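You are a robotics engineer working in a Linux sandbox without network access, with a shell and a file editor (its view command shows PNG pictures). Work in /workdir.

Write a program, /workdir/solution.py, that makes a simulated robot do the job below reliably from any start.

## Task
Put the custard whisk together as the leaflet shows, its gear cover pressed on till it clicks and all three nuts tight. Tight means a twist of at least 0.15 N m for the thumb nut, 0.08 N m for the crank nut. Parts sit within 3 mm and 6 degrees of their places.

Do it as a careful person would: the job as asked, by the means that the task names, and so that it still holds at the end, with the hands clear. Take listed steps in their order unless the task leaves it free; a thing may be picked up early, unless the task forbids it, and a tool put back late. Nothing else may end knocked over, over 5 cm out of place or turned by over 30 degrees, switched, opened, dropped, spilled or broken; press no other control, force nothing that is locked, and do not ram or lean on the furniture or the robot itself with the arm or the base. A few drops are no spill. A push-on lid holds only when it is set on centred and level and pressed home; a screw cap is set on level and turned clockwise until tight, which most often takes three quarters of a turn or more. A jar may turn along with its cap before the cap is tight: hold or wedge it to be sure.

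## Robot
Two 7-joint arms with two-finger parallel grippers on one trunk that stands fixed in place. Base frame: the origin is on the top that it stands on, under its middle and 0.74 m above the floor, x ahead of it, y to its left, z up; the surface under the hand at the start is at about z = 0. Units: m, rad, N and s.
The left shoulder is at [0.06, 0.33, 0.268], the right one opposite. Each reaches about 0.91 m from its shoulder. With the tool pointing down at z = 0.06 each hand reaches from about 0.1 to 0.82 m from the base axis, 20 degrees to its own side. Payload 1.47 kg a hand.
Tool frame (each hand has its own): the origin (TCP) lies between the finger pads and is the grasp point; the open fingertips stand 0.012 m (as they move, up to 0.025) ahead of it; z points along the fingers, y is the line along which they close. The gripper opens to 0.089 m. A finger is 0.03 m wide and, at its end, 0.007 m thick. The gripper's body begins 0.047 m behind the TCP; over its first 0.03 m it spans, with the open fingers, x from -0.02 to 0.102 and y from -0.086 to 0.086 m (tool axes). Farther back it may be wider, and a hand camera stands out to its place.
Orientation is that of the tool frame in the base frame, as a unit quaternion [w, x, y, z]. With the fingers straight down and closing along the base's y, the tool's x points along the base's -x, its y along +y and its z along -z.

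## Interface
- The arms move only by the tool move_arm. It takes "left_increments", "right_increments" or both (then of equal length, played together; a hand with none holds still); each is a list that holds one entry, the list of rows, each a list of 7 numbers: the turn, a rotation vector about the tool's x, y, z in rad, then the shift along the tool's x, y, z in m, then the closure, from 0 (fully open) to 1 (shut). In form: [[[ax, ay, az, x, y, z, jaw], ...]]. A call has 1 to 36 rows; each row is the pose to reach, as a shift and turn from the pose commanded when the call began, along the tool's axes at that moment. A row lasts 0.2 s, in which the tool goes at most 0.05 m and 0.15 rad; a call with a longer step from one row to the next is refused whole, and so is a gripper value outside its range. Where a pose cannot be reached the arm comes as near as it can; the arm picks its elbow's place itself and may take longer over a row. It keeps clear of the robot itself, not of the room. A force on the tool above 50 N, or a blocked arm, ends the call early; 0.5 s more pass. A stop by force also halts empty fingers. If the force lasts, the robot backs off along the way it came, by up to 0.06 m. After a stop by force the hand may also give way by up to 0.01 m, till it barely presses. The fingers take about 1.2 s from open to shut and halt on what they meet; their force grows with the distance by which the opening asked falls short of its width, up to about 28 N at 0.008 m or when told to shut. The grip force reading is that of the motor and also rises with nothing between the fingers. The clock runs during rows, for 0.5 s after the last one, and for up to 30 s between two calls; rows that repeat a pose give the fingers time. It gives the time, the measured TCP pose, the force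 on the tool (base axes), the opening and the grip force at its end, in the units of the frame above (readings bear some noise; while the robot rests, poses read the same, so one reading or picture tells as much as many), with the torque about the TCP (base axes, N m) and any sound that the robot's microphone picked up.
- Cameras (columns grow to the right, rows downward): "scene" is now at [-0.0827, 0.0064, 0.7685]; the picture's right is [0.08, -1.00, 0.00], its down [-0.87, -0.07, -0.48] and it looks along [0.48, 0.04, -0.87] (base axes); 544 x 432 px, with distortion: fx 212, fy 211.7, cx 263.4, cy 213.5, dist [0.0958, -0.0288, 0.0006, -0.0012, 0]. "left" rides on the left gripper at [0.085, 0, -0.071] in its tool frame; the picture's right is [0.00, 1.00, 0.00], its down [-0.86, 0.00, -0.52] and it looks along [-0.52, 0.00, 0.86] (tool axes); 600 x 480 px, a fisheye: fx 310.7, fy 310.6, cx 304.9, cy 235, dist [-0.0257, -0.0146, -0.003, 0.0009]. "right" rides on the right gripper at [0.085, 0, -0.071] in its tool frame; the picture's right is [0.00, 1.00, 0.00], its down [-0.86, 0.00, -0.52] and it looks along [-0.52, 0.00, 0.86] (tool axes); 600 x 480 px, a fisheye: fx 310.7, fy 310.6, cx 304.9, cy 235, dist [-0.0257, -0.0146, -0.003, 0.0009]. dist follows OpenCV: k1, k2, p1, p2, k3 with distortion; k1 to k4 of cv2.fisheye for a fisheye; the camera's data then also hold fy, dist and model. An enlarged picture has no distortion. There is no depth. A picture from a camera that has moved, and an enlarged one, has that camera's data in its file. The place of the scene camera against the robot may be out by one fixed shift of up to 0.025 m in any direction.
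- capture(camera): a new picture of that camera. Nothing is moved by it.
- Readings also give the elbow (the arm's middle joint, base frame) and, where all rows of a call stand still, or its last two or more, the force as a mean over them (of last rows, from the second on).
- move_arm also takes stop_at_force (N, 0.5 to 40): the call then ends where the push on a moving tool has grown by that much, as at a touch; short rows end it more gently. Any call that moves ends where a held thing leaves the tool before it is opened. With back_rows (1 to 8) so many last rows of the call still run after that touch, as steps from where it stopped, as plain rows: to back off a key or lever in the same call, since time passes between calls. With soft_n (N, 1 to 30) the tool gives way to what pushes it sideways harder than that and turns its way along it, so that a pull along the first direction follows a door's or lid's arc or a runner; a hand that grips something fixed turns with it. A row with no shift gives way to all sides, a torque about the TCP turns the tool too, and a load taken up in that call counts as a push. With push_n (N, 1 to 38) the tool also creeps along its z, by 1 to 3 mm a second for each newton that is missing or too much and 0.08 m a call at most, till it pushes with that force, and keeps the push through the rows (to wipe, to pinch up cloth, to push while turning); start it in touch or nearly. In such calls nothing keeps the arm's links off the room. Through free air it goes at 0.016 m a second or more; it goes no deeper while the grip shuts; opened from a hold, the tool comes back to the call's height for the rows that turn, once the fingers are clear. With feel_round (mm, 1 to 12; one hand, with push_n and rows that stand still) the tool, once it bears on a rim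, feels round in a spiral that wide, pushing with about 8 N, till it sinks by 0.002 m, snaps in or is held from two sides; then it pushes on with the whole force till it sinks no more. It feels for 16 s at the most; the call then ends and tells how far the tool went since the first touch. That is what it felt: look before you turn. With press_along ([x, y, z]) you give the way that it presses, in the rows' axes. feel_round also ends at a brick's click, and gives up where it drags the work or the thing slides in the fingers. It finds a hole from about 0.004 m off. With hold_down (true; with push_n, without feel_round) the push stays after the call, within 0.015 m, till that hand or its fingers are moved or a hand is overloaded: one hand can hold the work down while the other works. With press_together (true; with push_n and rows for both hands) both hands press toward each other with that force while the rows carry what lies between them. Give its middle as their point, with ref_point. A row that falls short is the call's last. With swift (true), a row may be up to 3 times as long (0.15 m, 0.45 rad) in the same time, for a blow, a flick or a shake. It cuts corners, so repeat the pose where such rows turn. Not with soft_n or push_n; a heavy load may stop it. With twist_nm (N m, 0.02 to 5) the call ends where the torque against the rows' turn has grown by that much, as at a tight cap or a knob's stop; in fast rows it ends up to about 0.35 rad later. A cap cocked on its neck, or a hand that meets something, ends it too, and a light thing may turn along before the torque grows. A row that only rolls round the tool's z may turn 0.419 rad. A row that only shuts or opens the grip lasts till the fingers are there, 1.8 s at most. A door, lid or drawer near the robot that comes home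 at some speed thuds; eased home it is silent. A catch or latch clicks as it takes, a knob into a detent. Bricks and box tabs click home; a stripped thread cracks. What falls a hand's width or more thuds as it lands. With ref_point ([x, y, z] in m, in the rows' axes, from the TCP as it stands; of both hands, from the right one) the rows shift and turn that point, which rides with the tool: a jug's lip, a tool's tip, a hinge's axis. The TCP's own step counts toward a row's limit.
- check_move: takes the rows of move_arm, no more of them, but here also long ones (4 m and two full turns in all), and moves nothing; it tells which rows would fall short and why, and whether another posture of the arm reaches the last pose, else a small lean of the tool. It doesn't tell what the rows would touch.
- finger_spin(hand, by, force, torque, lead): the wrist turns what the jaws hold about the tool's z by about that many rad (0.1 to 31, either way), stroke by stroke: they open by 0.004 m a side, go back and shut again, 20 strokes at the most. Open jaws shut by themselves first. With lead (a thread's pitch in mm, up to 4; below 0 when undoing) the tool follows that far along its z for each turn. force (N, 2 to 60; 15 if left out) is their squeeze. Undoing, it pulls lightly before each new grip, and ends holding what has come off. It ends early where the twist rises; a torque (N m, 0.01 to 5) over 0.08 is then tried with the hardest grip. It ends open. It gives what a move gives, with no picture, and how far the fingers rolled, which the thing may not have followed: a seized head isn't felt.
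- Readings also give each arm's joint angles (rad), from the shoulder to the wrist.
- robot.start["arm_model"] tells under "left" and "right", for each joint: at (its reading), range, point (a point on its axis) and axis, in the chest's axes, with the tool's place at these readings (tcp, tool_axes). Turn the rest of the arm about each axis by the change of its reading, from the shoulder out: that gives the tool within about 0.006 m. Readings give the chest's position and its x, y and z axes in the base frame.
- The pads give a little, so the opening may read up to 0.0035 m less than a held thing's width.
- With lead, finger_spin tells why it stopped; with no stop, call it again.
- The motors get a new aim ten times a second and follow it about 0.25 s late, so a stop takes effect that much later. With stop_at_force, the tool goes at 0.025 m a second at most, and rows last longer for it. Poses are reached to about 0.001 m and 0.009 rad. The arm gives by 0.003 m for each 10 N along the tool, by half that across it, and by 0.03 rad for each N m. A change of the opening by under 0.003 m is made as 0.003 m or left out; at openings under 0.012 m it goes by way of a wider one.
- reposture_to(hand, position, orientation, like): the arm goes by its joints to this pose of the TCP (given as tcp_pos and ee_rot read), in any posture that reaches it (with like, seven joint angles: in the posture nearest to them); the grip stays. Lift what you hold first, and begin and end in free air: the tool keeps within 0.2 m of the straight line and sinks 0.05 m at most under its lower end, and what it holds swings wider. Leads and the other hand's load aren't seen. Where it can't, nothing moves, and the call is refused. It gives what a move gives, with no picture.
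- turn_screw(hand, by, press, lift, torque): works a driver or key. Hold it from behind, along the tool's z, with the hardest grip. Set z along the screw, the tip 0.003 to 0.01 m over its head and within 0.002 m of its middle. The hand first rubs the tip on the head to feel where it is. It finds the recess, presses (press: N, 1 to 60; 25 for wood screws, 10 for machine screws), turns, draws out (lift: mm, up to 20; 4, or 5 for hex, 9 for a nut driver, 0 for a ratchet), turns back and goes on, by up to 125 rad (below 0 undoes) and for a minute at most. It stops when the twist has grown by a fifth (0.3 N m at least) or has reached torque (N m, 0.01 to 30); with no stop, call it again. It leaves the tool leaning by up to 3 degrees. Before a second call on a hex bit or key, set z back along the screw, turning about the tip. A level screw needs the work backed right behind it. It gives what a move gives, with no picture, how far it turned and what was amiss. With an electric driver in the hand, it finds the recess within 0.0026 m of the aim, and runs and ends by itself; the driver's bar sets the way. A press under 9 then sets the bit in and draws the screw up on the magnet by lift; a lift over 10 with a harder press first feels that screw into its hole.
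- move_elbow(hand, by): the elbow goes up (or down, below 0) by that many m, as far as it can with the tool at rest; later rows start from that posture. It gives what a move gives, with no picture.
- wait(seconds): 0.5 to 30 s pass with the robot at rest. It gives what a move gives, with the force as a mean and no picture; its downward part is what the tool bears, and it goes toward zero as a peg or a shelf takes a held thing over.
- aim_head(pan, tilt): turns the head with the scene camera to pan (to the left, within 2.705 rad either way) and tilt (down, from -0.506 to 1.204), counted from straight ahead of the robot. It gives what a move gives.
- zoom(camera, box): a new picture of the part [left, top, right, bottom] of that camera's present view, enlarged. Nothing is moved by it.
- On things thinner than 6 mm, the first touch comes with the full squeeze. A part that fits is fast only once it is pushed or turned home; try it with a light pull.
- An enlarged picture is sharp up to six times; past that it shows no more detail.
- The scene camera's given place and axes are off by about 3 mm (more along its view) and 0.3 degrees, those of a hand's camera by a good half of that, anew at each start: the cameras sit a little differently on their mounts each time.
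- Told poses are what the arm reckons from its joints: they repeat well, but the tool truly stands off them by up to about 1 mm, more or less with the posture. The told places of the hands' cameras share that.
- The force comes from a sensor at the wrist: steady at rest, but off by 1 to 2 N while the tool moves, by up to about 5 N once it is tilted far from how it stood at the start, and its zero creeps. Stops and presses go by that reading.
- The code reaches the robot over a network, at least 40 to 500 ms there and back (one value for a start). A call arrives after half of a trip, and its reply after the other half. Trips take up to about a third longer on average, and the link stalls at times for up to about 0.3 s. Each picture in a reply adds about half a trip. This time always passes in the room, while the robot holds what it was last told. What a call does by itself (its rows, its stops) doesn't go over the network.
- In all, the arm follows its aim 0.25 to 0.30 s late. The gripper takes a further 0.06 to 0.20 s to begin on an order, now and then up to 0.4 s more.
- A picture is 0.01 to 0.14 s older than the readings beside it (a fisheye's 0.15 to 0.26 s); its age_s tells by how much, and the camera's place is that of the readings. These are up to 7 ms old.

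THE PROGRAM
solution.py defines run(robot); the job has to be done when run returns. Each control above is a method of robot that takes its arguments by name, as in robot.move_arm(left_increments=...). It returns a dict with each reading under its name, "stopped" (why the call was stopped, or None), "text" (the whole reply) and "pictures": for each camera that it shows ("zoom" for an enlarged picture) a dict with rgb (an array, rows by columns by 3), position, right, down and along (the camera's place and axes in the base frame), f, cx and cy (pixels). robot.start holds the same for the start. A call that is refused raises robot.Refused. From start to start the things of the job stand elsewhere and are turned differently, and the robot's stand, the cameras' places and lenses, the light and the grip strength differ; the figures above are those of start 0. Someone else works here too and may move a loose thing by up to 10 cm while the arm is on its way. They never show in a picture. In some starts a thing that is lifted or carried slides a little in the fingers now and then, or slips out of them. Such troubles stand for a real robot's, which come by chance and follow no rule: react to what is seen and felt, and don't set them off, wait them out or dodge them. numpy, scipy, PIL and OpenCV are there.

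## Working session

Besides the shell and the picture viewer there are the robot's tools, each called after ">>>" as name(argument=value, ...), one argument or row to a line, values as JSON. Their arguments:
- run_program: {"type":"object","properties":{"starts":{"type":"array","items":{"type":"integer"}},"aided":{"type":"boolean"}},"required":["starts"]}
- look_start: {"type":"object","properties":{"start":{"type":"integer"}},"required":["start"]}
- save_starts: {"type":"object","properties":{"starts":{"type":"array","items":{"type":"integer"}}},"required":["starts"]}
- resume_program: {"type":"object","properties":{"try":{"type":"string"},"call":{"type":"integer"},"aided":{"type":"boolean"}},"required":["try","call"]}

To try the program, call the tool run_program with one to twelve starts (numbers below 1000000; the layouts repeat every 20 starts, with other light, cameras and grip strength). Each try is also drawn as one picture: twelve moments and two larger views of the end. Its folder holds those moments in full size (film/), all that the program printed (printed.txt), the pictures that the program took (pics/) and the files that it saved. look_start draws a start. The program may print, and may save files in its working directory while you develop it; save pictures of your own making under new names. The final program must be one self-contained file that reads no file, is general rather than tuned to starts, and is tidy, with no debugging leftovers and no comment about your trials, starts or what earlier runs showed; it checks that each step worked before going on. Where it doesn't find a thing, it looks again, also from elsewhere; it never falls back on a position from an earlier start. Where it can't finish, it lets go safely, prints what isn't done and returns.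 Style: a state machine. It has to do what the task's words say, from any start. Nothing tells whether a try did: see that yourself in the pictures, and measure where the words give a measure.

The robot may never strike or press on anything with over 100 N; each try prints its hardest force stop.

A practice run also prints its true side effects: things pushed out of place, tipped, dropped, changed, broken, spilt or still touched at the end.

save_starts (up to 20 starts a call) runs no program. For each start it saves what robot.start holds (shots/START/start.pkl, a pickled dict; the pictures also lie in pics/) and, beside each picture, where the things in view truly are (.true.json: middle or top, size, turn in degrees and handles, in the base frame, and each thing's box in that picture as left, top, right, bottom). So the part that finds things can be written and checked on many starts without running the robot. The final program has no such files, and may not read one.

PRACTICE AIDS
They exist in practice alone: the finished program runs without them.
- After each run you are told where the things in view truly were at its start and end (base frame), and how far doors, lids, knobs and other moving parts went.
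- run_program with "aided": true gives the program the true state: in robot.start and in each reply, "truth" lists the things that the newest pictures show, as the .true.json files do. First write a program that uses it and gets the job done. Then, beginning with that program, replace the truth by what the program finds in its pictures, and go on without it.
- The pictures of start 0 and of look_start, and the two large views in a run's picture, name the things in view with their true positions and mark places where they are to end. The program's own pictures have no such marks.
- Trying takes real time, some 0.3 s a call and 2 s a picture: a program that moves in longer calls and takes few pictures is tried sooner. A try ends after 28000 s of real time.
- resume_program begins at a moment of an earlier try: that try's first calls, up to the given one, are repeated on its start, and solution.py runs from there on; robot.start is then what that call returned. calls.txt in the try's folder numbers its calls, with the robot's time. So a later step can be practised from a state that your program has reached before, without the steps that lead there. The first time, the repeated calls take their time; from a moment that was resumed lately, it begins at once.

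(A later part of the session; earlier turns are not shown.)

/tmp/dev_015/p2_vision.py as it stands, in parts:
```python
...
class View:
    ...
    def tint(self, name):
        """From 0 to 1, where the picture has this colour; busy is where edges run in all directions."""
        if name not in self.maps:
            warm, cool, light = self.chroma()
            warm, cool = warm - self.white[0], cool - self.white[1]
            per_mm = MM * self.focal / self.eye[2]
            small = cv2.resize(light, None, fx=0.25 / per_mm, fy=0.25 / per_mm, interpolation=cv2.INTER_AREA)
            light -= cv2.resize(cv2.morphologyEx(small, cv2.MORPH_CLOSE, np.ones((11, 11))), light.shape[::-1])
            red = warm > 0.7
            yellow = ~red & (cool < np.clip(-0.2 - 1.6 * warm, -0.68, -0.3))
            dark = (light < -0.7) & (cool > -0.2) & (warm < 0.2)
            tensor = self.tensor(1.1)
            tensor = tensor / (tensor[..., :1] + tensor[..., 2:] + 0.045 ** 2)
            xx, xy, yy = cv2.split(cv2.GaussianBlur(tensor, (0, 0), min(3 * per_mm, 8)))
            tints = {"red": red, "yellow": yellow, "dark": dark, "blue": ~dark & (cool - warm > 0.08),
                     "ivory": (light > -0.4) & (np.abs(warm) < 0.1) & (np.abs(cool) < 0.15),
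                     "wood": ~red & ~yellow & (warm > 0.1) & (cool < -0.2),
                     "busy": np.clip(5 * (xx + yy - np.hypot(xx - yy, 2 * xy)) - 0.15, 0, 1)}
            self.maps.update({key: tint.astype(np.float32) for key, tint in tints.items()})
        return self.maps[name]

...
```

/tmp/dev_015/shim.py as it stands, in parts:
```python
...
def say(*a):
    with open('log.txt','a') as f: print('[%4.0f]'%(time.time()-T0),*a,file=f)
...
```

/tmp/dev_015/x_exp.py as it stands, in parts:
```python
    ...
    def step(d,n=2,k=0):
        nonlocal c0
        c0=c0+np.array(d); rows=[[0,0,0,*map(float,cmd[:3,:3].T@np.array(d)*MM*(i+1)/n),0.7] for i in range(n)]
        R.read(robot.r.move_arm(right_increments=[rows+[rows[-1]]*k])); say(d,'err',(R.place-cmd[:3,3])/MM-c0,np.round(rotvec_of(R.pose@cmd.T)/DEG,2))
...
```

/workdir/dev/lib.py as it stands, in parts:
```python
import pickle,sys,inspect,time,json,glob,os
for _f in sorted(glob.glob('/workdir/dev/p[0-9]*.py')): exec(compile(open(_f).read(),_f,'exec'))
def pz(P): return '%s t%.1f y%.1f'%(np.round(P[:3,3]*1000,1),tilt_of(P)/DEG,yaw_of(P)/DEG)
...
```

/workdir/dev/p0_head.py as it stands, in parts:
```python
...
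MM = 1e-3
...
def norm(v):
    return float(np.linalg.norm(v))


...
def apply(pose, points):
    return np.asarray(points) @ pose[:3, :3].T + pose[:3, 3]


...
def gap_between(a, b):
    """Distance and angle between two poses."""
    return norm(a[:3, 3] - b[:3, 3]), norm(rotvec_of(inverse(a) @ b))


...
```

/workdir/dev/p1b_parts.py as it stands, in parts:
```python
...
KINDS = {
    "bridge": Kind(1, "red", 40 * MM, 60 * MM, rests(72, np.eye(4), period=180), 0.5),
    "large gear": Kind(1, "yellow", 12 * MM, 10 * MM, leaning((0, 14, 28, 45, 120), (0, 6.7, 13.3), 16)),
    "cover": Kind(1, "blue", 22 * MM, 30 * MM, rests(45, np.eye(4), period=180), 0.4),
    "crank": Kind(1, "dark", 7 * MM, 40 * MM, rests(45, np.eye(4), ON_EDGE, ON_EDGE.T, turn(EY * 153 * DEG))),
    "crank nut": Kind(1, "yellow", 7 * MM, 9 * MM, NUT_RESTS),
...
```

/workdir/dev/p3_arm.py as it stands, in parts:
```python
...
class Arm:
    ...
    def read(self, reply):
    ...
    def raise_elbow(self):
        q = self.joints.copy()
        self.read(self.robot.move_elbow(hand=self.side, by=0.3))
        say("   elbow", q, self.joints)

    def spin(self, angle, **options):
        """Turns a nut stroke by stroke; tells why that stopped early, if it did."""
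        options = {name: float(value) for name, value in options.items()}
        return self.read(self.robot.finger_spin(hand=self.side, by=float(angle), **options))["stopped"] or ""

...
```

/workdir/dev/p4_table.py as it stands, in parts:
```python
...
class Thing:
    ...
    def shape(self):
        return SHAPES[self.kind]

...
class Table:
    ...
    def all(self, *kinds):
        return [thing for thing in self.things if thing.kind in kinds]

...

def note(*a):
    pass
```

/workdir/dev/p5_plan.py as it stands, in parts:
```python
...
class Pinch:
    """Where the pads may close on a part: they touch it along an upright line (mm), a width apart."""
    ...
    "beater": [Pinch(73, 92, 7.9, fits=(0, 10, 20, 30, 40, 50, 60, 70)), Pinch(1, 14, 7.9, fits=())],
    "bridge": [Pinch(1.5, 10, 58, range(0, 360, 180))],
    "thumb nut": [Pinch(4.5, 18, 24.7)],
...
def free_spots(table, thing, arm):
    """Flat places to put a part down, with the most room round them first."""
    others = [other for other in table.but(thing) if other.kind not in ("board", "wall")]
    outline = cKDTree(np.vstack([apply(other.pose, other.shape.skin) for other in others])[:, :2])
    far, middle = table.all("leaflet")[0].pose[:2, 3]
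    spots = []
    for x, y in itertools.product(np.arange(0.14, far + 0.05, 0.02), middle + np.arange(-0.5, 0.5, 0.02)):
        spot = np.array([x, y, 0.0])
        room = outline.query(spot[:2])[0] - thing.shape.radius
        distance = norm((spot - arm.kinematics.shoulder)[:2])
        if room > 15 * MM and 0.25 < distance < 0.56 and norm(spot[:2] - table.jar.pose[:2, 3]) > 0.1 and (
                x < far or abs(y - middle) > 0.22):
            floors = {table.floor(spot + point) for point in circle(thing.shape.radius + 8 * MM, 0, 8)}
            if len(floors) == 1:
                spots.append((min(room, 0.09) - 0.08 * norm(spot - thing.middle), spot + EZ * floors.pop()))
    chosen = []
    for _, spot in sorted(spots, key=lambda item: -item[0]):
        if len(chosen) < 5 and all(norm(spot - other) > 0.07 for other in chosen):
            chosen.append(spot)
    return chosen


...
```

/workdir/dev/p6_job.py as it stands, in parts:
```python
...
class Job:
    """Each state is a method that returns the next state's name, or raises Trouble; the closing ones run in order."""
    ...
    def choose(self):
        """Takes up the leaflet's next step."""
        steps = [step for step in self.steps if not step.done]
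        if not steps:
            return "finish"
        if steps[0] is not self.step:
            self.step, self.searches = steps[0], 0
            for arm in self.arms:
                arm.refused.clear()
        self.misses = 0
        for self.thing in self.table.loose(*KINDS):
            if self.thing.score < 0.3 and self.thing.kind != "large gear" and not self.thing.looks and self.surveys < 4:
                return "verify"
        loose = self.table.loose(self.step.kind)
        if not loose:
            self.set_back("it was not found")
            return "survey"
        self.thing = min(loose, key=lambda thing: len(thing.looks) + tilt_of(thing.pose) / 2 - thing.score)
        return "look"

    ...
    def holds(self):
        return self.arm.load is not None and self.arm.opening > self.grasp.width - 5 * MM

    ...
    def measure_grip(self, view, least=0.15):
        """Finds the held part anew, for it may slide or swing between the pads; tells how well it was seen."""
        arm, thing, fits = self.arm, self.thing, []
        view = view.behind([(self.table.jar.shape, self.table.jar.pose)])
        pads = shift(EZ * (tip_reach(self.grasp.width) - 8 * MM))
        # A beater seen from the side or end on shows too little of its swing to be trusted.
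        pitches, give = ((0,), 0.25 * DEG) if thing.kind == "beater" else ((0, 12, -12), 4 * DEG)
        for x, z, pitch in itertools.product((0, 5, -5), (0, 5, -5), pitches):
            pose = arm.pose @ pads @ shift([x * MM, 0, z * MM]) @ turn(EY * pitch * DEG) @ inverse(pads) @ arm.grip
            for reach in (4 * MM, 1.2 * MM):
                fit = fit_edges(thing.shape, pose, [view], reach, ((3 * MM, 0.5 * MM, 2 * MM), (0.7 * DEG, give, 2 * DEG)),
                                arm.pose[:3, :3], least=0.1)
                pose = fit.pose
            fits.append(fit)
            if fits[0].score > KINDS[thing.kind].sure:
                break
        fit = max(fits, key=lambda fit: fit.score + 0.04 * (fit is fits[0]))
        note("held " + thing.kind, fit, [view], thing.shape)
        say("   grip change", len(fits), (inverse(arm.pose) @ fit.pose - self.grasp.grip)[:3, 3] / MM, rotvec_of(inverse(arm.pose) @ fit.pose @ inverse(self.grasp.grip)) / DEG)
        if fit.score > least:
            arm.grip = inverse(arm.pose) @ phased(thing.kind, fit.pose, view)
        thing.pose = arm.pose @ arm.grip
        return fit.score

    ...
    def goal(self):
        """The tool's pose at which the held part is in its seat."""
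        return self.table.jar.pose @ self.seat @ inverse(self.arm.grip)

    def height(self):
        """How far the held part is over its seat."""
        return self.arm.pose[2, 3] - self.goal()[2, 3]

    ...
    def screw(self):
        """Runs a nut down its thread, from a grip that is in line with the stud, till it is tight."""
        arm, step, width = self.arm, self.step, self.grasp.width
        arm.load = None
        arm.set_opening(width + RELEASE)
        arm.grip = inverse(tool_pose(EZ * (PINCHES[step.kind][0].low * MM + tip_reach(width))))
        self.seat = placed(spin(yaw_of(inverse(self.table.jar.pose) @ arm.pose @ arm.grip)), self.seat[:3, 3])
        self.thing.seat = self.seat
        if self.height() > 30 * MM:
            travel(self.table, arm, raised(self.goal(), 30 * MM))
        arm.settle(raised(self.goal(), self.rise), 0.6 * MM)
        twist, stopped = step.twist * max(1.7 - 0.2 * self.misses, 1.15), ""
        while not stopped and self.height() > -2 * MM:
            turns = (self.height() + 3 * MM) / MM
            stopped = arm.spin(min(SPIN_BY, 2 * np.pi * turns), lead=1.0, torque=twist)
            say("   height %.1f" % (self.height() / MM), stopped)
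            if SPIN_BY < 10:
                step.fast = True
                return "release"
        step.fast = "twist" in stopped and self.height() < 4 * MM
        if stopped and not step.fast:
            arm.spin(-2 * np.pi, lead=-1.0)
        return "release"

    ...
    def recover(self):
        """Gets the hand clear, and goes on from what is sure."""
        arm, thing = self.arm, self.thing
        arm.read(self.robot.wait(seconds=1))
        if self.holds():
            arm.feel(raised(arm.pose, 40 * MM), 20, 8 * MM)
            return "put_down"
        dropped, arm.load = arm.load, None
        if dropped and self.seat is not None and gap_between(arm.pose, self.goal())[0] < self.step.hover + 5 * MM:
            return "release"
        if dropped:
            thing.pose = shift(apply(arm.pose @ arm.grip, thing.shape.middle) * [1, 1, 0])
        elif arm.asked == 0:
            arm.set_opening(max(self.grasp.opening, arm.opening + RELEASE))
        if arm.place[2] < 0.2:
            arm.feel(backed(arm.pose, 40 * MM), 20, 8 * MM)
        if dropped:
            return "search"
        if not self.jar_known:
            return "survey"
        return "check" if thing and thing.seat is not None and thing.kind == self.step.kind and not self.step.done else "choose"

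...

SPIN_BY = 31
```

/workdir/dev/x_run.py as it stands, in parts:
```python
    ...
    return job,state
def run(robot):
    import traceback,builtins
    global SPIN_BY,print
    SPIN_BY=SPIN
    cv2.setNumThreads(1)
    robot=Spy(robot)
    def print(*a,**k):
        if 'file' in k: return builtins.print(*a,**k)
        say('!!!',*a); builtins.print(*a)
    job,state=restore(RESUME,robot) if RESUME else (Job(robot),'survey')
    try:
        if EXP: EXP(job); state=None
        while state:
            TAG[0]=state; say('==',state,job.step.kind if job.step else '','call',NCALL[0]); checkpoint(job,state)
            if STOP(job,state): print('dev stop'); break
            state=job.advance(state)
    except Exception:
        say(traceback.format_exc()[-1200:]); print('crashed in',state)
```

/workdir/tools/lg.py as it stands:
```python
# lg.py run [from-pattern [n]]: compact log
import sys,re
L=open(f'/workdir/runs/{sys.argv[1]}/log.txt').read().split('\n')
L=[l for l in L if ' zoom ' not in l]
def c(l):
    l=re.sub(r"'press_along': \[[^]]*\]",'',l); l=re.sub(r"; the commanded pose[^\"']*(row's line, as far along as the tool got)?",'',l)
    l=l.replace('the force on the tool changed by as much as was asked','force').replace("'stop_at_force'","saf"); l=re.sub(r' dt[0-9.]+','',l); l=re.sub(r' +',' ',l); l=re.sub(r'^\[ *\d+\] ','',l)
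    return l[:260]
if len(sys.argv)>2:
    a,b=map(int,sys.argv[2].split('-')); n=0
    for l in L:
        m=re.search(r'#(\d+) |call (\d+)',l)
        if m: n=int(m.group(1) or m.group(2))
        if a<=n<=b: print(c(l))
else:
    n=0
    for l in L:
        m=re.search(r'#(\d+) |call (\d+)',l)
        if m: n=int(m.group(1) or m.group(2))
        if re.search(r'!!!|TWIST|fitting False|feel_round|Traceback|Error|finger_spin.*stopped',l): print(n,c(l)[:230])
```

```bash
cd /workdir && cp -r dev /tmp/dev_020 && python3 - <<'F'
def sub(f,a,b):
    s=open('dev/'+f).read(); assert s.count(a)==1,(f,a,s.count(a)); open('dev/'+f,'w').write(s.replace(a,b))
sub('p6_job.py',"self.arm.opening > self.grasp.width - 5 * MM","self.arm.opening > 3 * MM")
sub('p5_plan.py','"bridge": [Pinch(1.5, 10, 58, range(0, 360, 180))],','"bridge": [Pinch(19, 46, 8, range(0, 360, 30)), Pinch(1.5, 10, 58, range(0, 360, 180))],')
sub('p6_job.py',"itertools.product((0, 5, -5), (0, 5, -5), pitches)","itertools.product((0, 5, -5), (0, 5, -5, 10), pitches)")
sub('p2_vision.py',"""            light -= cv2.resize(cv2.morphologyEx(small, cv2.MORPH_CLOSE, np.ones((11, 11))), light.shape[::-1])
            red = warm > 0.7
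            yellow = ~red & (cool < np.clip(-0.2 - 1.6 * warm, -0.68, -0.3))
""","""            low, high = (cv2.resize(cv2.morphologyEx(small, way, np.ones((11, 11))), light.shape[::-1])
                         for way in (cv2.MORPH_OPEN, cv2.MORPH_CLOSE))
            glare = light > np.maximum(np.log(232), low + 0.12)
            light -= high
            red = warm > 0.7
            yellow = ~red & (cool < np.clip(-0.3 - 2 * warm, -0.9, -0.3)) | glare
""")
sub('p6_job.py',"""        self.misses = 0
        for self.thing in""","""        self.misses = 0
        if self.surveys < 3 and any(len(self.table.all(kind)) < KINDS[kind].count for kind in KINDS):
            return "survey"
        for self.thing in""")
sub('p5_plan.py',"""    outline = cKDTree(np.vstack([apply(other.pose, other.shape.skin) for other in others])[:, :2])
""","""    shunned = [pose[:3, 3] for pose in arm.refused]
    outline = cKDTree(np.vstack([apply(other.pose, other.shape.skin) for other in others] + shunned)[:, :2])
""")
sub('p6_job.py',"""gap_between(arm.pose, self.goal())[0] < self.step.hover + 5 * MM:""","""norm((arm.pose - self.goal())[:2, 3]) < 10 * MM:""")
F
OMP_NUM_THREADS=1 python3 -u tools/tfind.py 020_start53 015_start33 020_start55 020_start52 2>&1 | cut -c1-420 &
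OMP_NUM_THREADS=1 python3 -u tools/tfind.py 015_start21 015_start22 020_start54 013_start39 2>&1 | cut -c1-420; wait
```

```text
020_start53 fixtures 10.4 parts 20.5
   leaflet 0.56; jar 0.60; board 0.62; board 0.63; block 0.35; bridge 0.59; large gear 0.32; cover 0.64; crank 0.59; (0.19); (0.17); crank nut 0.67 !!!e3 t22; thumb nut 0.69; thumb nut 0.62; (0.19); beater 0.46; (0.45=); beater 0.44; (0.23); small gear 0.48; small gear 0.42 
015_start33 fixtures 8.3 parts 18.6
   leaflet 0.48; jar 0.56; board 0.55; board 0.56; block 0.32; bridge 0.56; large gear 0.25; cover 0.64; crank 0.54; (0.20); (0.18); crank nut 0.63 !!!e3 t21; thumb nut 0.68; thumb nut 0.57; beater 0.41; beater 0.40; (0.39=); (0.24); small gear 0.43; small gear 0.37 
020_start55 fixtures 9.1 parts 21.3
   leaflet 0.52; jar 0.59; board 0.54; board 0.52; block 0.31; bridge 0.63; large gear 0.31; cover 0.63; (0.63=); crank 0.57; (0.33); crank nut 0.56; thumb nut 0.68; thumb nut 0.65; beater 0.55; beater 0.40; (0.28); (0.17); (0.17); (0.16); small gear 0.47; small gear 0.41; (0.22) 
020_start52 fixtures 10.0 parts 21.6
   leaflet 0.51; jar 0.52; board 0.69; board 0.69; block 0.18; bridge 0.59; large gear 0.35; cover 0.67; crank 0.61; (0.21); crank nut 0.62; thumb nut 0.65; thumb nut 0.40 !!!e6 t-57; (0.21); beater 0.40; beater 0.29; (0.26); (0.23); (0.15); small gear 0.47; small gear 0.38 
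015_start21 fixtures 9.9 parts 21.4
   leaflet 0.52; jar 0.55; board 0.54; board 0.55; block 0.26; bridge 0.61; large gear 0.30; cover 0.65; (0.65=); crank 0.62; (0.26); (0.22); crank nut 0.54; thumb nut 0.70; thumb nut 0.65; beater 0.47; beater 0.26 !!!e92 t84; (0.24); small gear 0.43; small gear 0.38; (0.19); (0.19); (0.16) 
015_start22 fixtures 9.3 parts 20.6
   leaflet 0.43; jar 0.56; board 0.55; board 0.64 !!!e567 t0; block 0.48; bridge 0.66; large gear 0.33; cover 0.60; (0.19); crank 0.59; (0.17); (0.15); crank nut 0.61; thumb nut 0.66; thumb nut 0.64; (0.38); beater 0.57; beater 0.45; (0.28); small gear 0.45; small gear 0.44; (0.22) 
020_start54 fixtures 10.0 parts 21.5
   leaflet 0.35; jar 0.53; board 0.58; board 0.70; block 0.46; bridge 0.60; large gear 0.42; cover 0.62; crank 0.59; crank nut 0.60; thumb nut 0.64; thumb nut 0.61; beater 0.47; beater 0.45; (0.25); (0.25); small gear 0.43 !!!e3 t11; small gear 0.38 
013_start39 fixtures 9.6 parts 20.4
   leaflet 0.43; jar 0.50; board 0.69; board 0.63; block 0.45; bridge 0.66; large gear 0.28; cover 0.62; (0.62=); crank 0.52; (0.24); crank nut 0.47 !!!e4 t40; thumb nut 0.65; thumb nut 0.65; (0.20); beater 0.40; beater 0.37; (0.23); (0.16); small gear 0.42; small gear 0.39 !!!e3 t13 
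```

```bash
cd /workdir && python3 - <<'F'
import re,glob
def sub(f,a,b):
    s=open('dev/'+f).read(); assert s.count(a)==1,(f,a,s.count(a)); open('dev/'+f,'w').write(s.replace(a,b))
sub('p3_arm.py','''        q = self.joints.copy()
        self.read(self.robot.move_elbow(hand=self.side, by=0.3))
        say("   elbow", q, self.joints)
''','''        self.read(self.robot.move_elbow(hand=self.side, by=0.3))
''')
sub('p6_job.py','''            turns = (self.height() + 3 * MM) / MM
            stopped = arm.spin(min(SPIN_BY, 2 * np.pi * turns), lead=1.0, torque=twist)
''','''            turns = (self.height() + 3 * MM) / MM
            if SPIN_BY < 10: arm.spin(1.0, lead=1.0); step.fast = True; return "release"  # DEV
            stopped = arm.spin(min(31, 2 * np.pi * turns), lead=1.0, torque=twist)
''')
sub('p6_job.py','''            if SPIN_BY < 10:
                step.fast = True
                return "release"
''','')
sub('p6_job.py','''

SPIN_BY = 31
''','''

def run(robot):
    Job(robot).run()
SPIN_BY = 31  # DEV
''')
sub('p4_table.py','''def note(*a):
    pass


''','''def note(*a): pass  # DEV
''')
for f in glob.glob('dev/p[0-9]*.py'):
    L=open(f).read().split('\n')
    L=[l+'  # DEV' if re.match(r'\s*(say\(|note\(|if grasp: say|TAG\[0\]|if not isinstance\(trouble)',l) and not l.endswith('# DEV') else l for l in L]
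    open(f,'w').write('\n'.join(L))
F
cat > tools/final.sh <<'F'
#!/bin/bash
cd /workdir; cat dev/p[0-9]*.py | grep -v '# DEV$' > ${1:-solution.py}; python3 -m py_compile ${1:-solution.py} && wc -l ${1:-solution.py}; grep -n -E 'say\(|note\(|TAG|SPIN_BY|traceback' ${1:-solution.py}
F
chmod +x tools/final.sh; tools/final.sh /tmp/final.py; python3 -m pyflakes /tmp/final.py 2>&1 | head; tools/dev.sh $'SPIN=31\nSTOP=lambda job,state: False'
```

```text
2170 /tmp/final.py
python3.13: No module named pyflakes
2289 solution.py
```

>>> run_program(
  starts=[73,67,74,56,58,44,59,49],
)

```text
start 73: the program ran to its end; ended at 1541 s after 539 calls; force stops 0; side effects: none; picture: runs/021_start73/film.png
truly, at the start (base frame, m): whisk jar middle [0.309, 0.035, 0.053], turned -93.0 degrees; whisk bridge middle [0.322, 0.405, 0.041], turned -85.0 degrees; beater middle [0.389, 0.237, 0.019], turned -180.0 degrees; small gear middle [0.181, 0.08, 0.006], turned -134.0 degrees; beater middle [0.218, 0.34, 0.061], turned 90.0 degrees; small gear middle [0.286, -0.241, 0.016], turned -97.0 degrees; large gear middle [0.401, -0.336, 0.023], turned 7.0 degrees; crank middle [0.171, -0.403, 0.012], turned -17.0 degrees; thumb nut middle [0.326, 0.21, 0.019], turned -3.0 degrees; thumb nut middle [0.127, 0.211, 0.009], turned 144.0 degrees; gear cover middle [0.114, -0.108, 0.019], turned 150.0 degrees; crank nut middle [0.305, -0.423, 0.008], turned -26.0 degrees; gear board middle [0.261, -0.223, 0.005], turned -91.0 degrees; whisk leaflet middle [0.524, 0.005, 0.133], turned -93.0 degrees; beater board middle [0.268, 0.325, 0.014], turned -90.0 degrees
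truly, at the end (base frame, m): whisk jar middle [0.309, 0.035, 0.053], turned -93.0 degrees; whisk bridge middle [0.309, 0.034, 0.113], turned 88.0 degrees; beater middle [0.311, 0.072, 0.061], turned -2.0 degrees; small gear middle [0.311, 0.072, 0.102], turned 178.0 degrees; beater middle [0.307, -0.003, 0.061], turned -2.0 degrees; small gear middle [0.307, -0.003, 0.102], turned -2.0 degrees; large gear middle [0.309, 0.034, 0.114], turned 28.0 degrees; crank middle [0.308, 0.008, 0.138], turned -93.0 degrees; thumb nut middle [0.305, -0.053, 0.101], turned 170.0 degrees; thumb nut middle [0.313, 0.123, 0.101], turned -120.0 degrees; gear cover middle [0.309, 0.034, 0.105], turned 88.0 degrees; crank nut middle [0.309, 0.034, 0.14], turned 76.0 degrees; gear board middle [0.261, -0.223, 0.005], turned -91.0 degrees; beater board middle [0.268, 0.325, 0.014], turned -90.0 degrees
beater: the beater is not where it was
beater: the beater is not where it was
beater: the beater is not where it was
beater: the beater is not where it was
beater: the beater is not where it was
beater: the beater is not where it was
beater: the grasp does not suit it after all
thumb nut: the right arm has no clear way
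thumb nut: the right arm has no clear way
thumb nut: the right arm has no clear way
The whisk is together.

start 67: the program ran to its end; ended at 950 s after 296 calls; force stops 0; side effects: none; picture: runs/021_start67/film.png
truly, at the start (base frame, m): whisk jar middle [0.323, 0.048, 0.053], turned 12.0 degrees; whisk bridge middle [0.303, 0.499, 0.031], turned -2.0 degrees; beater middle [0.243, 0.252, 0.025], turned -142.0 degrees; small gear middle [0.277, -0.362, 0.012], turned -104.0 degrees; beater middle [0.358, 0.374, 0.025], turned -36.0 degrees; small gear middle [0.349, -0.2, 0.016], turned -1.0 degrees; large gear middle [0.253, -0.155, 0.026], turned -16.0 degrees; crank middle [0.438, -0.294, 0.03], turned 92.0 degrees; thumb nut middle [0.341, 0.199, 0.019], turned 147.0 degrees; thumb nut middle [0.487, 0.142, 0.009], turned -7.0 degrees; gear cover middle [0.445, -0.156, 0.023], turned -90.0 degrees; crank nut middle [0.365, -0.135, 0.018], turned 56.0 degrees; gear board middle [0.38, -0.216, 0.005], turned -90.0 degrees; whisk leaflet middle [0.613, 0.05, 0.133], turned -90.0 degrees; beater board middle [0.331, 0.333, 0.014], turned -91.0 degrees
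truly, at the end (base frame, m): whisk jar middle [0.323, 0.049, 0.053], turned 11.0 degrees; whisk bridge middle [0.324, 0.05, 0.113], turned -169.0 degrees; beater middle [0.36, 0.056, 0.061], turned 102.0 degrees; small gear middle [0.36, 0.057, 0.102], turned -168.0 degrees; beater middle [0.286, 0.042, 0.061], turned -162.0 degrees; small gear middle [0.286, 0.042, 0.102], turned -79.0 degrees; large gear middle [0.153, -0.264, 0.016], turned -176.0 degrees; crank middle [0.438, -0.294, 0.03], turned 92.0 degrees; thumb nut middle [0.237, 0.033, 0.101], turned -36.0 degrees; thumb nut middle [0.41, 0.066, 0.101], turned 177.0 degrees; gear cover middle [0.445, -0.156, 0.023], turned -90.0 degrees; crank nut middle [0.365, -0.135, 0.018], turned 56.0 degrees; beater board middle [0.331, 0.333, 0.014], turned -91.0 degrees; gear board middle [0.38, -0.216, 0.005], turned -90.0 degrees
beater: the left arm did not get where it was sent (stopped in row 3 (left hand): the force on the tool changed by as much as was asked; the commanded pose now lies on the row's line, as far along as the tool got)
large gear: the left arm did not get where it was sent (stopped in row 6 (left hand): the held thing left the tool; the commanded pose is now the measured one)
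large gear: the large gear is not where it was
large gear: the large gear cannot be taken as it lies
large gear: the large gear cannot be taken as it lies
large gear: the large gear cannot be taken as it lies
large gear: there is no place to look from
large gear: there is no place to look from
large gear: there is no place to look from
large gear: there is no place to look from
large gear: there is no place to look from
large gear: there is no place to look from
large gear: there is no place to look from
large gear: there is no place to look from
Not done: large gear, cover, crank, crank nut

start 74: the program ran to its end; ended at 1419 s after 357 calls; force stops 0; side effects: none; picture: runs/021_start74/film.png
truly, at the start (base frame, m): whisk jar middle [0.387, 0.09, 0.053], turned 90.0 degrees; whisk bridge middle [0.477, 0.481, 0.041], turned -150.0 degrees; beater middle [0.469, 0.231, 0.051], turned 35.0 degrees; small gear middle [0.553, -0.276, 0.006], turned -77.0 degrees; beater middle [0.417, 0.346, 0.025], turned 75.0 degrees; small gear middle [0.36, -0.163, 0.016], turned -26.0 degrees; large gear middle [0.245, -0.112, 0.026], turned 31.0 degrees; crank middle [0.35, -0.104, 0.03], turned -4.0 degrees; thumb nut middle [0.284, 0.407, 0.019], turned -9.0 degrees; thumb nut middle [0.468, 0.353, 0.019], turned -44.0 degrees; gear cover middle [0.438, -0.113, 0.023], turned -93.0 degrees; crank nut middle [0.436, -0.268, 0.018], turned 142.0 degrees; gear board middle [0.37, -0.17, 0.005], turned -93.0 degrees; whisk leaflet middle [0.627, 0.084, 0.133], turned -90.0 degrees; beater board middle [0.368, 0.375, 0.014], turned -90.0 degrees
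truly, at the end (base frame, m): whisk jar middle [0.385, 0.092, 0.053], turned 91.0 degrees; whisk bridge middle [0.385, 0.092, 0.113], turned 91.0 degrees; beater middle [0.385, 0.054, 0.061], turned -89.0 degrees; small gear middle [0.385, 0.054, 0.102], turned 2.0 degrees; beater middle [0.384, 0.13, 0.061], turned -88.0 degrees; small gear middle [0.384, 0.129, 0.102], turned 2.0 degrees; large gear middle [0.385, 0.092, 0.114], turned -89.0 degrees; crank middle [0.384, 0.118, 0.138], turned 91.0 degrees; thumb nut middle [0.383, 0.18, 0.101], turned -132.0 degrees; thumb nut middle [0.386, 0.004, 0.101], turned -178.0 degrees; gear cover middle [0.385, 0.092, 0.105], turned -89.0 degrees; crank nut middle [0.385, 0.092, 0.14], turned -112.0 degrees; beater board middle [0.368, 0.375, 0.014], turned -90.0 degrees; gear board middle [0.37, -0.17, 0.005], turned -93.0 degrees
thumb nut: the thumb nut cannot be taken as it lies
thumb nut: the thumb nut cannot be taken as it lies
thumb nut: the grasp does not suit it after all
thumb nut: it is not home
The whisk is together.

start 56: the program ran to its end; ended at 1380 s after 401 calls; force stops 0; side effects: none; picture: runs/021_start56/film.png
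truly, at the start (base frame, m): whisk jar middle [0.374, 0.015, 0.053], turned -86.0 degrees; whisk bridge middle [0.495, 0.338, 0.041], turned 76.0 degrees; beater middle [0.423, 0.189, 0.025], turned -54.0 degrees; small gear middle [0.368, -0.141, 0.014], turned 151.0 degrees; beater middle [0.385, 0.329, 0.025], turned 34.0 degrees; small gear middle [0.385, -0.306, 0.016], turned 95.0 degrees; large gear middle [0.265, -0.435, 0.023], turned 8.0 degrees; crank middle [0.47, -0.199, 0.03], turned 68.0 degrees; thumb nut middle [0.261, 0.425, 0.009], turned 13.0 degrees; thumb nut middle [0.329, 0.185, 0.019], turned -29.0 degrees; gear cover middle [0.204, -0.066, 0.013], turned -147.0 degrees; crank nut middle [0.36, -0.458, 0.008], turned -55.0 degrees; whisk leaflet middle [0.624, -0.011, 0.133], turned -88.0 degrees; gear board middle [0.371, -0.28, 0.005], turned -91.0 degrees; beater board middle [0.368, 0.275, 0.014], turned -90.0 degrees
truly, at the end (base frame, m): whisk jar middle [0.374, 0.015, 0.053], turned -86.0 degrees; whisk bridge middle [0.375, 0.015, 0.113], turned 94.0 degrees; beater middle [0.377, -0.022, 0.061], turned 4.0 degrees; small gear middle [0.372, 0.053, 0.102], turned -177.0 degrees; beater middle [0.372, 0.052, 0.061], turned -87.0 degrees; small gear middle [0.377, -0.023, 0.102], turned -176.0 degrees; crank middle [0.373, 0.041, 0.138], turned 94.0 degrees; thumb nut middle [0.368, 0.103, 0.101], turned -7.0 degrees; thumb nut middle [0.38, -0.073, 0.101], turned 140.0 degrees; gear cover middle [0.375, 0.015, 0.105], turned -86.0 degrees; crank nut middle [0.375, 0.015, 0.14], turned 56.0 degrees; gear board middle [0.371, -0.28, 0.005], turned -91.0 degrees; beater board middle [0.368, 0.275, 0.014], turned -90.0 degrees
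thumb nut: the grasp does not suit it after all
The whisk is together.

start 58: the program ran to its end; ended at 1084 s after 326 calls; force stops 0; side effects: none; picture: runs/021_start58/film.png
truly, at the start (base frame, m): whisk jar middle [0.334, 0.047, 0.053], turned 106.0 degrees; whisk bridge middle [0.439, 0.448, 0.041], turned 73.0 degrees; beater middle [0.264, 0.448, 0.025], turned 78.0 degrees; small gear middle [0.156, -0.042, 0.006], turned -81.0 degrees; beater middle [0.314, 0.369, 0.061], turned 96.0 degrees; small gear middle [0.352, -0.225, 0.016], turned 107.0 degrees; large gear middle [0.217, -0.226, 0.018], turned 171.0 degrees; crank middle [0.475, -0.32, 0.03], turned 75.0 degrees; thumb nut middle [0.265, 0.342, 0.019], turned 32.0 degrees; thumb nut middle [0.302, 0.236, 0.019], turned 96.0 degrees; gear cover middle [0.337, -0.405, 0.018], turned 36.0 degrees; crank nut middle [0.517, -0.232, 0.008], turned 47.0 degrees; whisk leaflet middle [0.619, 0.07, 0.133], turned -91.0 degrees; gear board middle [0.368, -0.225, 0.005], turned -90.0 degrees; beater board middle [0.365, 0.36, 0.014], turned -84.0 degrees; yoke board middle [0.585, -0.24, 0.683], turned -90.0 degrees
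truly, at the end (base frame, m): whisk jar middle [0.331, 0.049, 0.053], turned 107.0 degrees; whisk bridge middle [0.332, 0.049, 0.113], turned -73.0 degrees; beater middle [0.32, 0.085, 0.061], turned -171.0 degrees; small gear middle [0.32, 0.085, 0.102], turned -74.0 degrees; beater middle [0.343, 0.013, 0.061], turned 106.0 degrees; small gear middle [0.343, 0.013, 0.102], turned 17.0 degrees; large gear middle [0.332, 0.049, 0.114], turned 107.0 degrees; crank middle [0.324, 0.074, 0.138], turned 107.0 degrees; thumb nut middle [0.358, -0.035, 0.101], turned -69.0 degrees; thumb nut middle [0.305, 0.133, 0.101], turned 23.0 degrees; gear cover middle [0.332, 0.049, 0.105], turned 107.0 degrees; crank nut middle [0.332, 0.049, 0.14], turned 134.0 degrees; beater board middle [0.365, 0.36, 0.014], turned -84.0 degrees; gear board middle [0.368, -0.225, 0.005], turned -90.0 degrees
The whisk is together.

start 44: the program ran to its end; ended at 1656 s after 487 calls; force stops 0; side effects: none; picture: runs/021_start44/film.png
truly, at the start (base frame, m): whisk jar middle [0.409, 0.104, 0.053], turned -103.0 degrees; whisk bridge middle [0.219, 0.496, 0.039], turned 74.0 degrees; beater middle [0.222, 0.171, 0.051], turned 108.0 degrees; small gear middle [0.537, -0.177, 0.006], turned -103.0 degrees; beater middle [0.347, 0.375, 0.025], turned 28.0 degrees; small gear middle [0.343, -0.185, 0.016], turned -95.0 degrees; large gear middle [0.386, -0.077, 0.028], turned 153.0 degrees; crank middle [0.41, -0.348, 0.02], turned 102.0 degrees; thumb nut middle [0.508, 0.35, 0.009], turned -103.0 degrees; thumb nut middle [0.451, 0.311, 0.019], turned -99.0 degrees; gear cover middle [0.194, -0.103, 0.013], turned 97.0 degrees; crank nut middle [0.199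, 0.005, 0.008], turned -154.0 degrees; whisk leaflet middle [0.624, 0.128, 0.133], turned -90.0 degrees; gear board middle [0.368, -0.175, 0.005], turned -90.0 degrees; beater board middle [0.347, 0.386, 0.014], turned -94.0 degrees
truly, at the end (base frame, m): whisk jar middle [0.41, 0.102, 0.053], turned -101.0 degrees; whisk bridge middle [0.41, 0.102, 0.113], turned 79.0 degrees; beater middle [0.404, 0.065, 0.061], turned 175.0 degrees; small gear middle [0.417, 0.139, 0.102], turned -11.0 degrees; beater middle [0.418, 0.139, 0.061], turned -11.0 degrees; small gear middle [0.403, 0.065, 0.102], turned -8.0 degrees; large gear middle [0.41, 0.103, 0.114], turned -159.0 degrees; crank middle [0.405, 0.077, 0.138], turned -101.0 degrees; thumb nut middle [0.427, 0.189, 0.101], turned -93.0 degrees; thumb nut middle [0.394, 0.016, 0.101], turned 146.0 degrees; gear cover middle [0.41, 0.102, 0.105], turned 79.0 degrees; crank nut middle [0.41, 0.102, 0.14], turned -132.0 degrees; beater board middle [0.347, 0.386, 0.014], turned -94.0 degrees; gear board middle [0.368, -0.175, 0.005], turned -90.0 degrees
thumb nut: it is not home
thumb nut: the left arm did not get where it was sent (stopped in row 14 (left hand): the held thing left the tool; the commanded pose is now the measured one)
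thumb nut: the thumb nut is not where it was
thumb nut: it is not home
large gear: the right arm did not get where it was sent (stopped in row 1 (right hand): the held thing left the tool; the commanded pose is now the measured one)
large gear: the large gear is not where it was
The whisk is together.

start 59: the program ran to its end; ended at 676 s after 584 calls; force stops 0; side effects: none; picture: runs/021_start59/film.png
truly, at the start (base frame, m): whisk jar middle [0.397, 0.01, 0.053], turned -100.0 degrees; whisk bridge middle [0.419, 0.393, 0.041], turned -177.0 degrees; beater middle [0.216, 0.357, 0.022], turned 2.0 degrees; small gear middle [0.27, -0.162, 0.016], turned -77.0 degrees; beater middle [0.331, 0.26, 0.025], turned -99.0 degrees; small gear middle [0.318, -0.293, 0.016], turned -143.0 degrees; large gear middle [0.355, -0.372, 0.028], turned 159.0 degrees; crank middle [0.466, -0.343, 0.03], turned 32.0 degrees; thumb nut middle [0.281, 0.185, 0.019], turned 95.0 degrees; thumb nut middle [0.263, 0.433, 0.012], turned -168.0 degrees; gear cover middle [0.424, -0.212, 0.023], turned -89.0 degrees; crank nut middle [0.407, -0.463, 0.008], turned 11.0 degrees; gear board middle [0.36, -0.273, 0.005], turned -89.0 degrees; whisk leaflet middle [0.623, 0.021, 0.133], turned -92.0 degrees; beater board middle [0.356, 0.29, 0.014], turned -81.0 degrees
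truly, at the end (base frame, m): whisk jar middle [0.397, 0.01, 0.053], turned -100.0 degrees; whisk bridge middle [0.419, 0.393, 0.041], turned -177.0 degrees; beater middle [0.404, 0.046, 0.061], turned -135.0 degrees; small gear middle [0.27, -0.162, 0.016], turned -77.0 degrees; beater middle [0.391, -0.027, 0.061], turned -14.0 degrees; small gear middle [0.318, -0.293, 0.016], turned -143.0 degrees; large gear middle [0.355, -0.372, 0.028], turned 159.0 degrees; crank middle [0.466, -0.343, 0.03], turned 32.0 degrees; thumb nut middle [0.281, 0.185, 0.019], turned 95.0 degrees; thumb nut middle [0.263, 0.433, 0.012], turned -168.0 degrees; gear cover middle [0.424, -0.212, 0.023], turned -89.0 degrees; crank nut middle [0.407, -0.463, 0.008], turned 11.0 degrees; gear board middle [0.36, -0.273, 0.005], turned -89.0 degrees; beater board middle [0.356, 0.29, 0.014], turned -81.0 degrees
beater: the left arm did not get where it was sent (stopped in row 14 (left hand): the held thing left the tool; the commanded pose is now the measured one)
beater: the beater is not where it was
beater: the left arm has no clear way
beater: the left arm has no clear way
beater: the jar is not where it was
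beater: the jar is not to be seen
beater: the left arm has no clear way
beater: the left arm has no clear way
beater: the left arm has no clear way
beater: the left arm has no clear way
beater: the left arm has no clear way
beater: the left arm has no clear way
beater: the left arm has no clear way
beater: the left arm has no clear way
beater: the left arm has no clear way
beater: the left arm has no clear way
beater: the left arm has no clear way
beater: the left arm has no clear way
beater: the left arm has no clear way
beater: the left arm has no clear way
beater: the left arm has no clear way
beater: the left arm has no clear way
Not done: beater, bridge, thumb nut, thumb nut, small gear, small gear, large gear, cover, crank, crank nut

start 49: the program ran to its end; ended at 1424 s after 446 calls; force stops 0; side effects: none; picture: runs/021_start49/film.png
truly, at the start (base frame, m): whisk jar middle [0.385, 0.047, 0.053], turned -89.0 degrees; whisk bridge middle [0.407, 0.435, 0.041], turned 75.0 degrees; beater middle [0.455, 0.248, 0.025], turned 80.0 degrees; small gear middle [0.19, -0.04, 0.006], turned -136.0 degrees; beater middle [0.313, 0.371, 0.061], turned 90.0 degrees; small gear middle [0.326, -0.216, 0.016], turned 108.0 degrees; large gear middle [0.413, -0.4, 0.026], turned 126.0 degrees; crank middle [0.505, -0.385, 0.026], turned 1.0 degrees; thumb nut middle [0.268, 0.104, 0.009], turned 173.0 degrees; thumb nut middle [0.404, 0.205, 0.011], turned -49.0 degrees; gear cover middle [0.437, -0.215, 0.023], turned 173.0 degrees; crank nut middle [0.5, -0.3, 0.011], turned -93.0 degrees; whisk leaflet middle [0.612, 0.074, 0.133], turned -88.0 degrees; gear board middle [0.366, -0.255, 0.005], turned -92.0 degrees; beater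 board middle [0.363, 0.356, 0.014], turned -90.0 degrees
truly, at the end (base frame, m): whisk jar middle [0.384, 0.047, 0.053], turned -89.0 degrees; whisk bridge middle [0.385, 0.046, 0.113], turned 91.0 degrees; beater middle [0.384, 0.084, 0.061], turned 6.0 degrees; small gear middle [0.384, 0.083, 0.102], turned -88.0 degrees; beater middle [0.385, 0.009, 0.061], turned 174.0 degrees; small gear middle [0.385, 0.009, 0.102], turned 180.0 degrees; large gear middle [0.385, 0.046, 0.114], turned 151.0 degrees; crank middle [0.385, 0.072, 0.138], turned 90.0 degrees; thumb nut middle [0.386, -0.041, 0.101], turned -99.0 degrees; thumb nut middle [0.383, 0.135, 0.101], turned 57.0 degrees; gear cover middle [0.385, 0.046, 0.105], turned -89.0 degrees; crank nut middle [0.385, 0.046, 0.14], turned 119.0 degrees; gear board middle [0.366, -0.255, 0.005], turned -92.0 degrees; beater board middle [0.363, 0.356, 0.014], turned -90.0 degrees
beater: the beater does not lie as it did
The whisk is together.
```

```bash
cd /workdir; grep -c CRASH runs/021*/log.txt | tr '\n' ' '; python3 tools/lg.py 021_start59 | cut -c1-150 | head -14; python3 tools/lg.py 021_start59 75-135 | cut -c1-210 | grep -v " check " | head -90
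```

```text
runs/021_start44/log.txt:0 runs/021_start49/log.txt:0 runs/021_start56/log.txt:0 runs/021_start58/log.txt:0 runs/021_start59/log.txt:0 runs/021_start67/log.txt:0 runs/021_start73/log.txt:0 runs/021_start74/log.txt:0 36 plan right fitting False cost 0.71 open 26 pitch -90 [325.3 216.7 47. ] t178.7 y-98.6
106 plan left fitting False cost 1.17 open 26 pitch 120 [257.1 345.1 56.9] t173.3 y162.9
149 !!! beater: the left arm did not get where it was sent (stopped in row 14 (left hand): the held thing left the tool
150 !!! beater: the beater is not where it was
194 !!! beater: the left arm has no clear way
239 !!! beater: the left arm has no clear way
241 !!! beater: the jar is not where it was
244 !!! beater: the jar is not to be seen
267 !!! beater: the left arm has no clear way
288 !!! beater: the left arm has no clear way
309 !!! beater: the left arm has no clear way
330 !!! beater: the left arm has no clear way
351 !!! beater: the left arm has no clear way
372 !!! beater: the left arm has no clear way
#83 L 20 [376.7 -23.2 267.2] F [ 1.3 1.2 -0.7] M [-0.07 0.06 -0.24] op8.1 q7 -0.07 
#84 L 20 [376.6 -24. 267.5] F [ 1.4 0.8 -0.8] M [-0.1 0.06 -0.21] op8.1 q7 1.50 
#85 L 17 [377.7 -24.2 121.6] F [ 1.4 1.3 -0.8] M [-0.1 0.03 -0.24] op8.1 q7 2.96 
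held beater [0.27] [393.6 -28. 33.3] t0.6 y64.9
grip change 12 [0.01 0.01 0.91] [-2.66 -0.2 -0.85]
whisk [0.52] [396.5 9.7 -0.2] t0.1 y80.2
off by 3.18 mm 0.76 deg [-2.65 1.38 1.11]
#88 L 2 [375.5 -23.1 123.3] F [ 1.3 1.1 -0.6] M [-0.08 0.05 -0.22] op8.1 q7 2.93 
held beater [0.37] [391.7 -28. 34.3] t0.5 y65.7
grip change 12 [-0.18 -0.06 2.78] [-2.92 -0.19 -1.06]
whisk [0.5] [396.6 9.9 -0.4] t0.1 y80.3
off by 2.20 mm 0.56 deg [-2.03 0.8 -0.26]
== insert beater call 89
#90 L 2 {saf: 8} [374. -22.5 120.3] F [ 1.2 1.1 -0.9] M [-0.09 0.01 -0.22] op8.1 q7 2.92 
#91 L 16 {saf: 7} [374.2 -22.5 98.4] F [2.1 0.8 0.1] M [-0.14 0. -0.26] op8.1 q7 2.89 ["stopped in row 15 (left hand): force's line, as far along as the tool got"]
height -0.6 lateral [ 0.73 -0.2 ]
== square_up beater call 91
== release beater call 91
#92 L 1 [374.2 -22.6 98.5] F [ 1.5 1.1 -0.3] M [-0.1 0.04 -0.24] op16.8 q7 2.89 
#93 L 7 [319.9 -7.2 119.5] F [ 1.7 0.9 -0.2] M [-0.08 0.06 -0.21] op16.8 q7 2.59 
whisk [0.45] [396.9 10. 0.1] t0.1 y80.5
seated beater [0.24] [390.5 -26.9 10.1] t0.3 y67.2
#96 L 20 [414.1 492.5 292.3] F [ 0.5 0. -0.5] M [-0.03 0.05 -0.03] op16.8 q7 1.22 
#97 L 6 [328.9 599.6 301.8] F [ 0.7 -0.3 -0.6] M [ 0.02 0.11 -0.03] op16.8 q7 1.34 
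#99 R 16 [391. -7.8 169.8] F [ 0.2 0.4 -0.3] M [-0.06 0.04 -0.02] op88.8 q7 -0.14 
whisk [0.62] [398.7 10.4 0.1] t0.3 y79.4
seated beater [0.23] [391.6 -26. 12.4] t0.5 y65.4
sits [0.3 0.3 1.7] t0.4 y0.9
== choose beater call 100
== look beater call 100
#102 R 16 [ 331.3 -481.1 297.9] F [ 0.3 0.7 -0.2] M [-0.09 0.05 0. ] op88.8 q7 -1.02 
#104 L 20 [280.9 474.1 225.6] F [ 0.2 0. -0.3] M [0. 0.03 0. ] op88.8 q7 -0.47 
#105 L 20 [237.2 355.7 132.5] F [-0.2 -0.2 -0.1] M [ 0.03 -0.02 0. ] op88.8 q7 -2.02 
look beater [0.39] [261.8 343.7 43.5] t113.3 y155.0
== plan beater call 106
plan left fitting False cost 1.17 open 26 pitch 120 [257.1 345.1 56.9] t173.3 y162.9
== approach beater call 106
#108 L 4 {saf: 10} [261.5 343.7 96.9] F [-0.4 -0.3 0. ] M [ 0.05 -0.06 0. ] op25.5 q7 -2.17 
pick beater [0.38 0.47] [261.8 343.7 43.7] t113.5 y155.1
moved 0.3 mm 0.2 deg
== take beater call 109
#110 L 5 {saf: 8} [259.4 344.4 79.1] F [-0.2 -0.2 -0.2] M [ 0.05 -0.02 0. ] op25.5 q7 -2.15 
#111 L 9 {saf: 6} [257.3 344.8 57.6] F [-0.3 -0.3 0. ] M [ 0.04 -0.05 0. ] op25.5 q7 -2.11 
#112 L 1 [257.4 344.8 57.7] F [-0.5 0.1 0.2] M [ 0.04 -0.07 -0.01] op8.1 q7 -2.11 
#113 L 7 [257.2 345.1 102.9] F [-0.2 0.1 -0.9] M [ 0. -0.04 0. ] op8.1 q7 -2.17 
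== put_down beater call 113
#115 L 19 [225. 110.8 72. ] F [ 1. 0.1 -0.7] M [-0.01 0.09 -0.05] op8.1 q7 -0.94 
held beater [0.46] [224.3 110.6 57.6] t89.9 y-126.2
grip change 1 [ 0.21 -0.5 0.07] [-1.52 -0.22 0.33]
```

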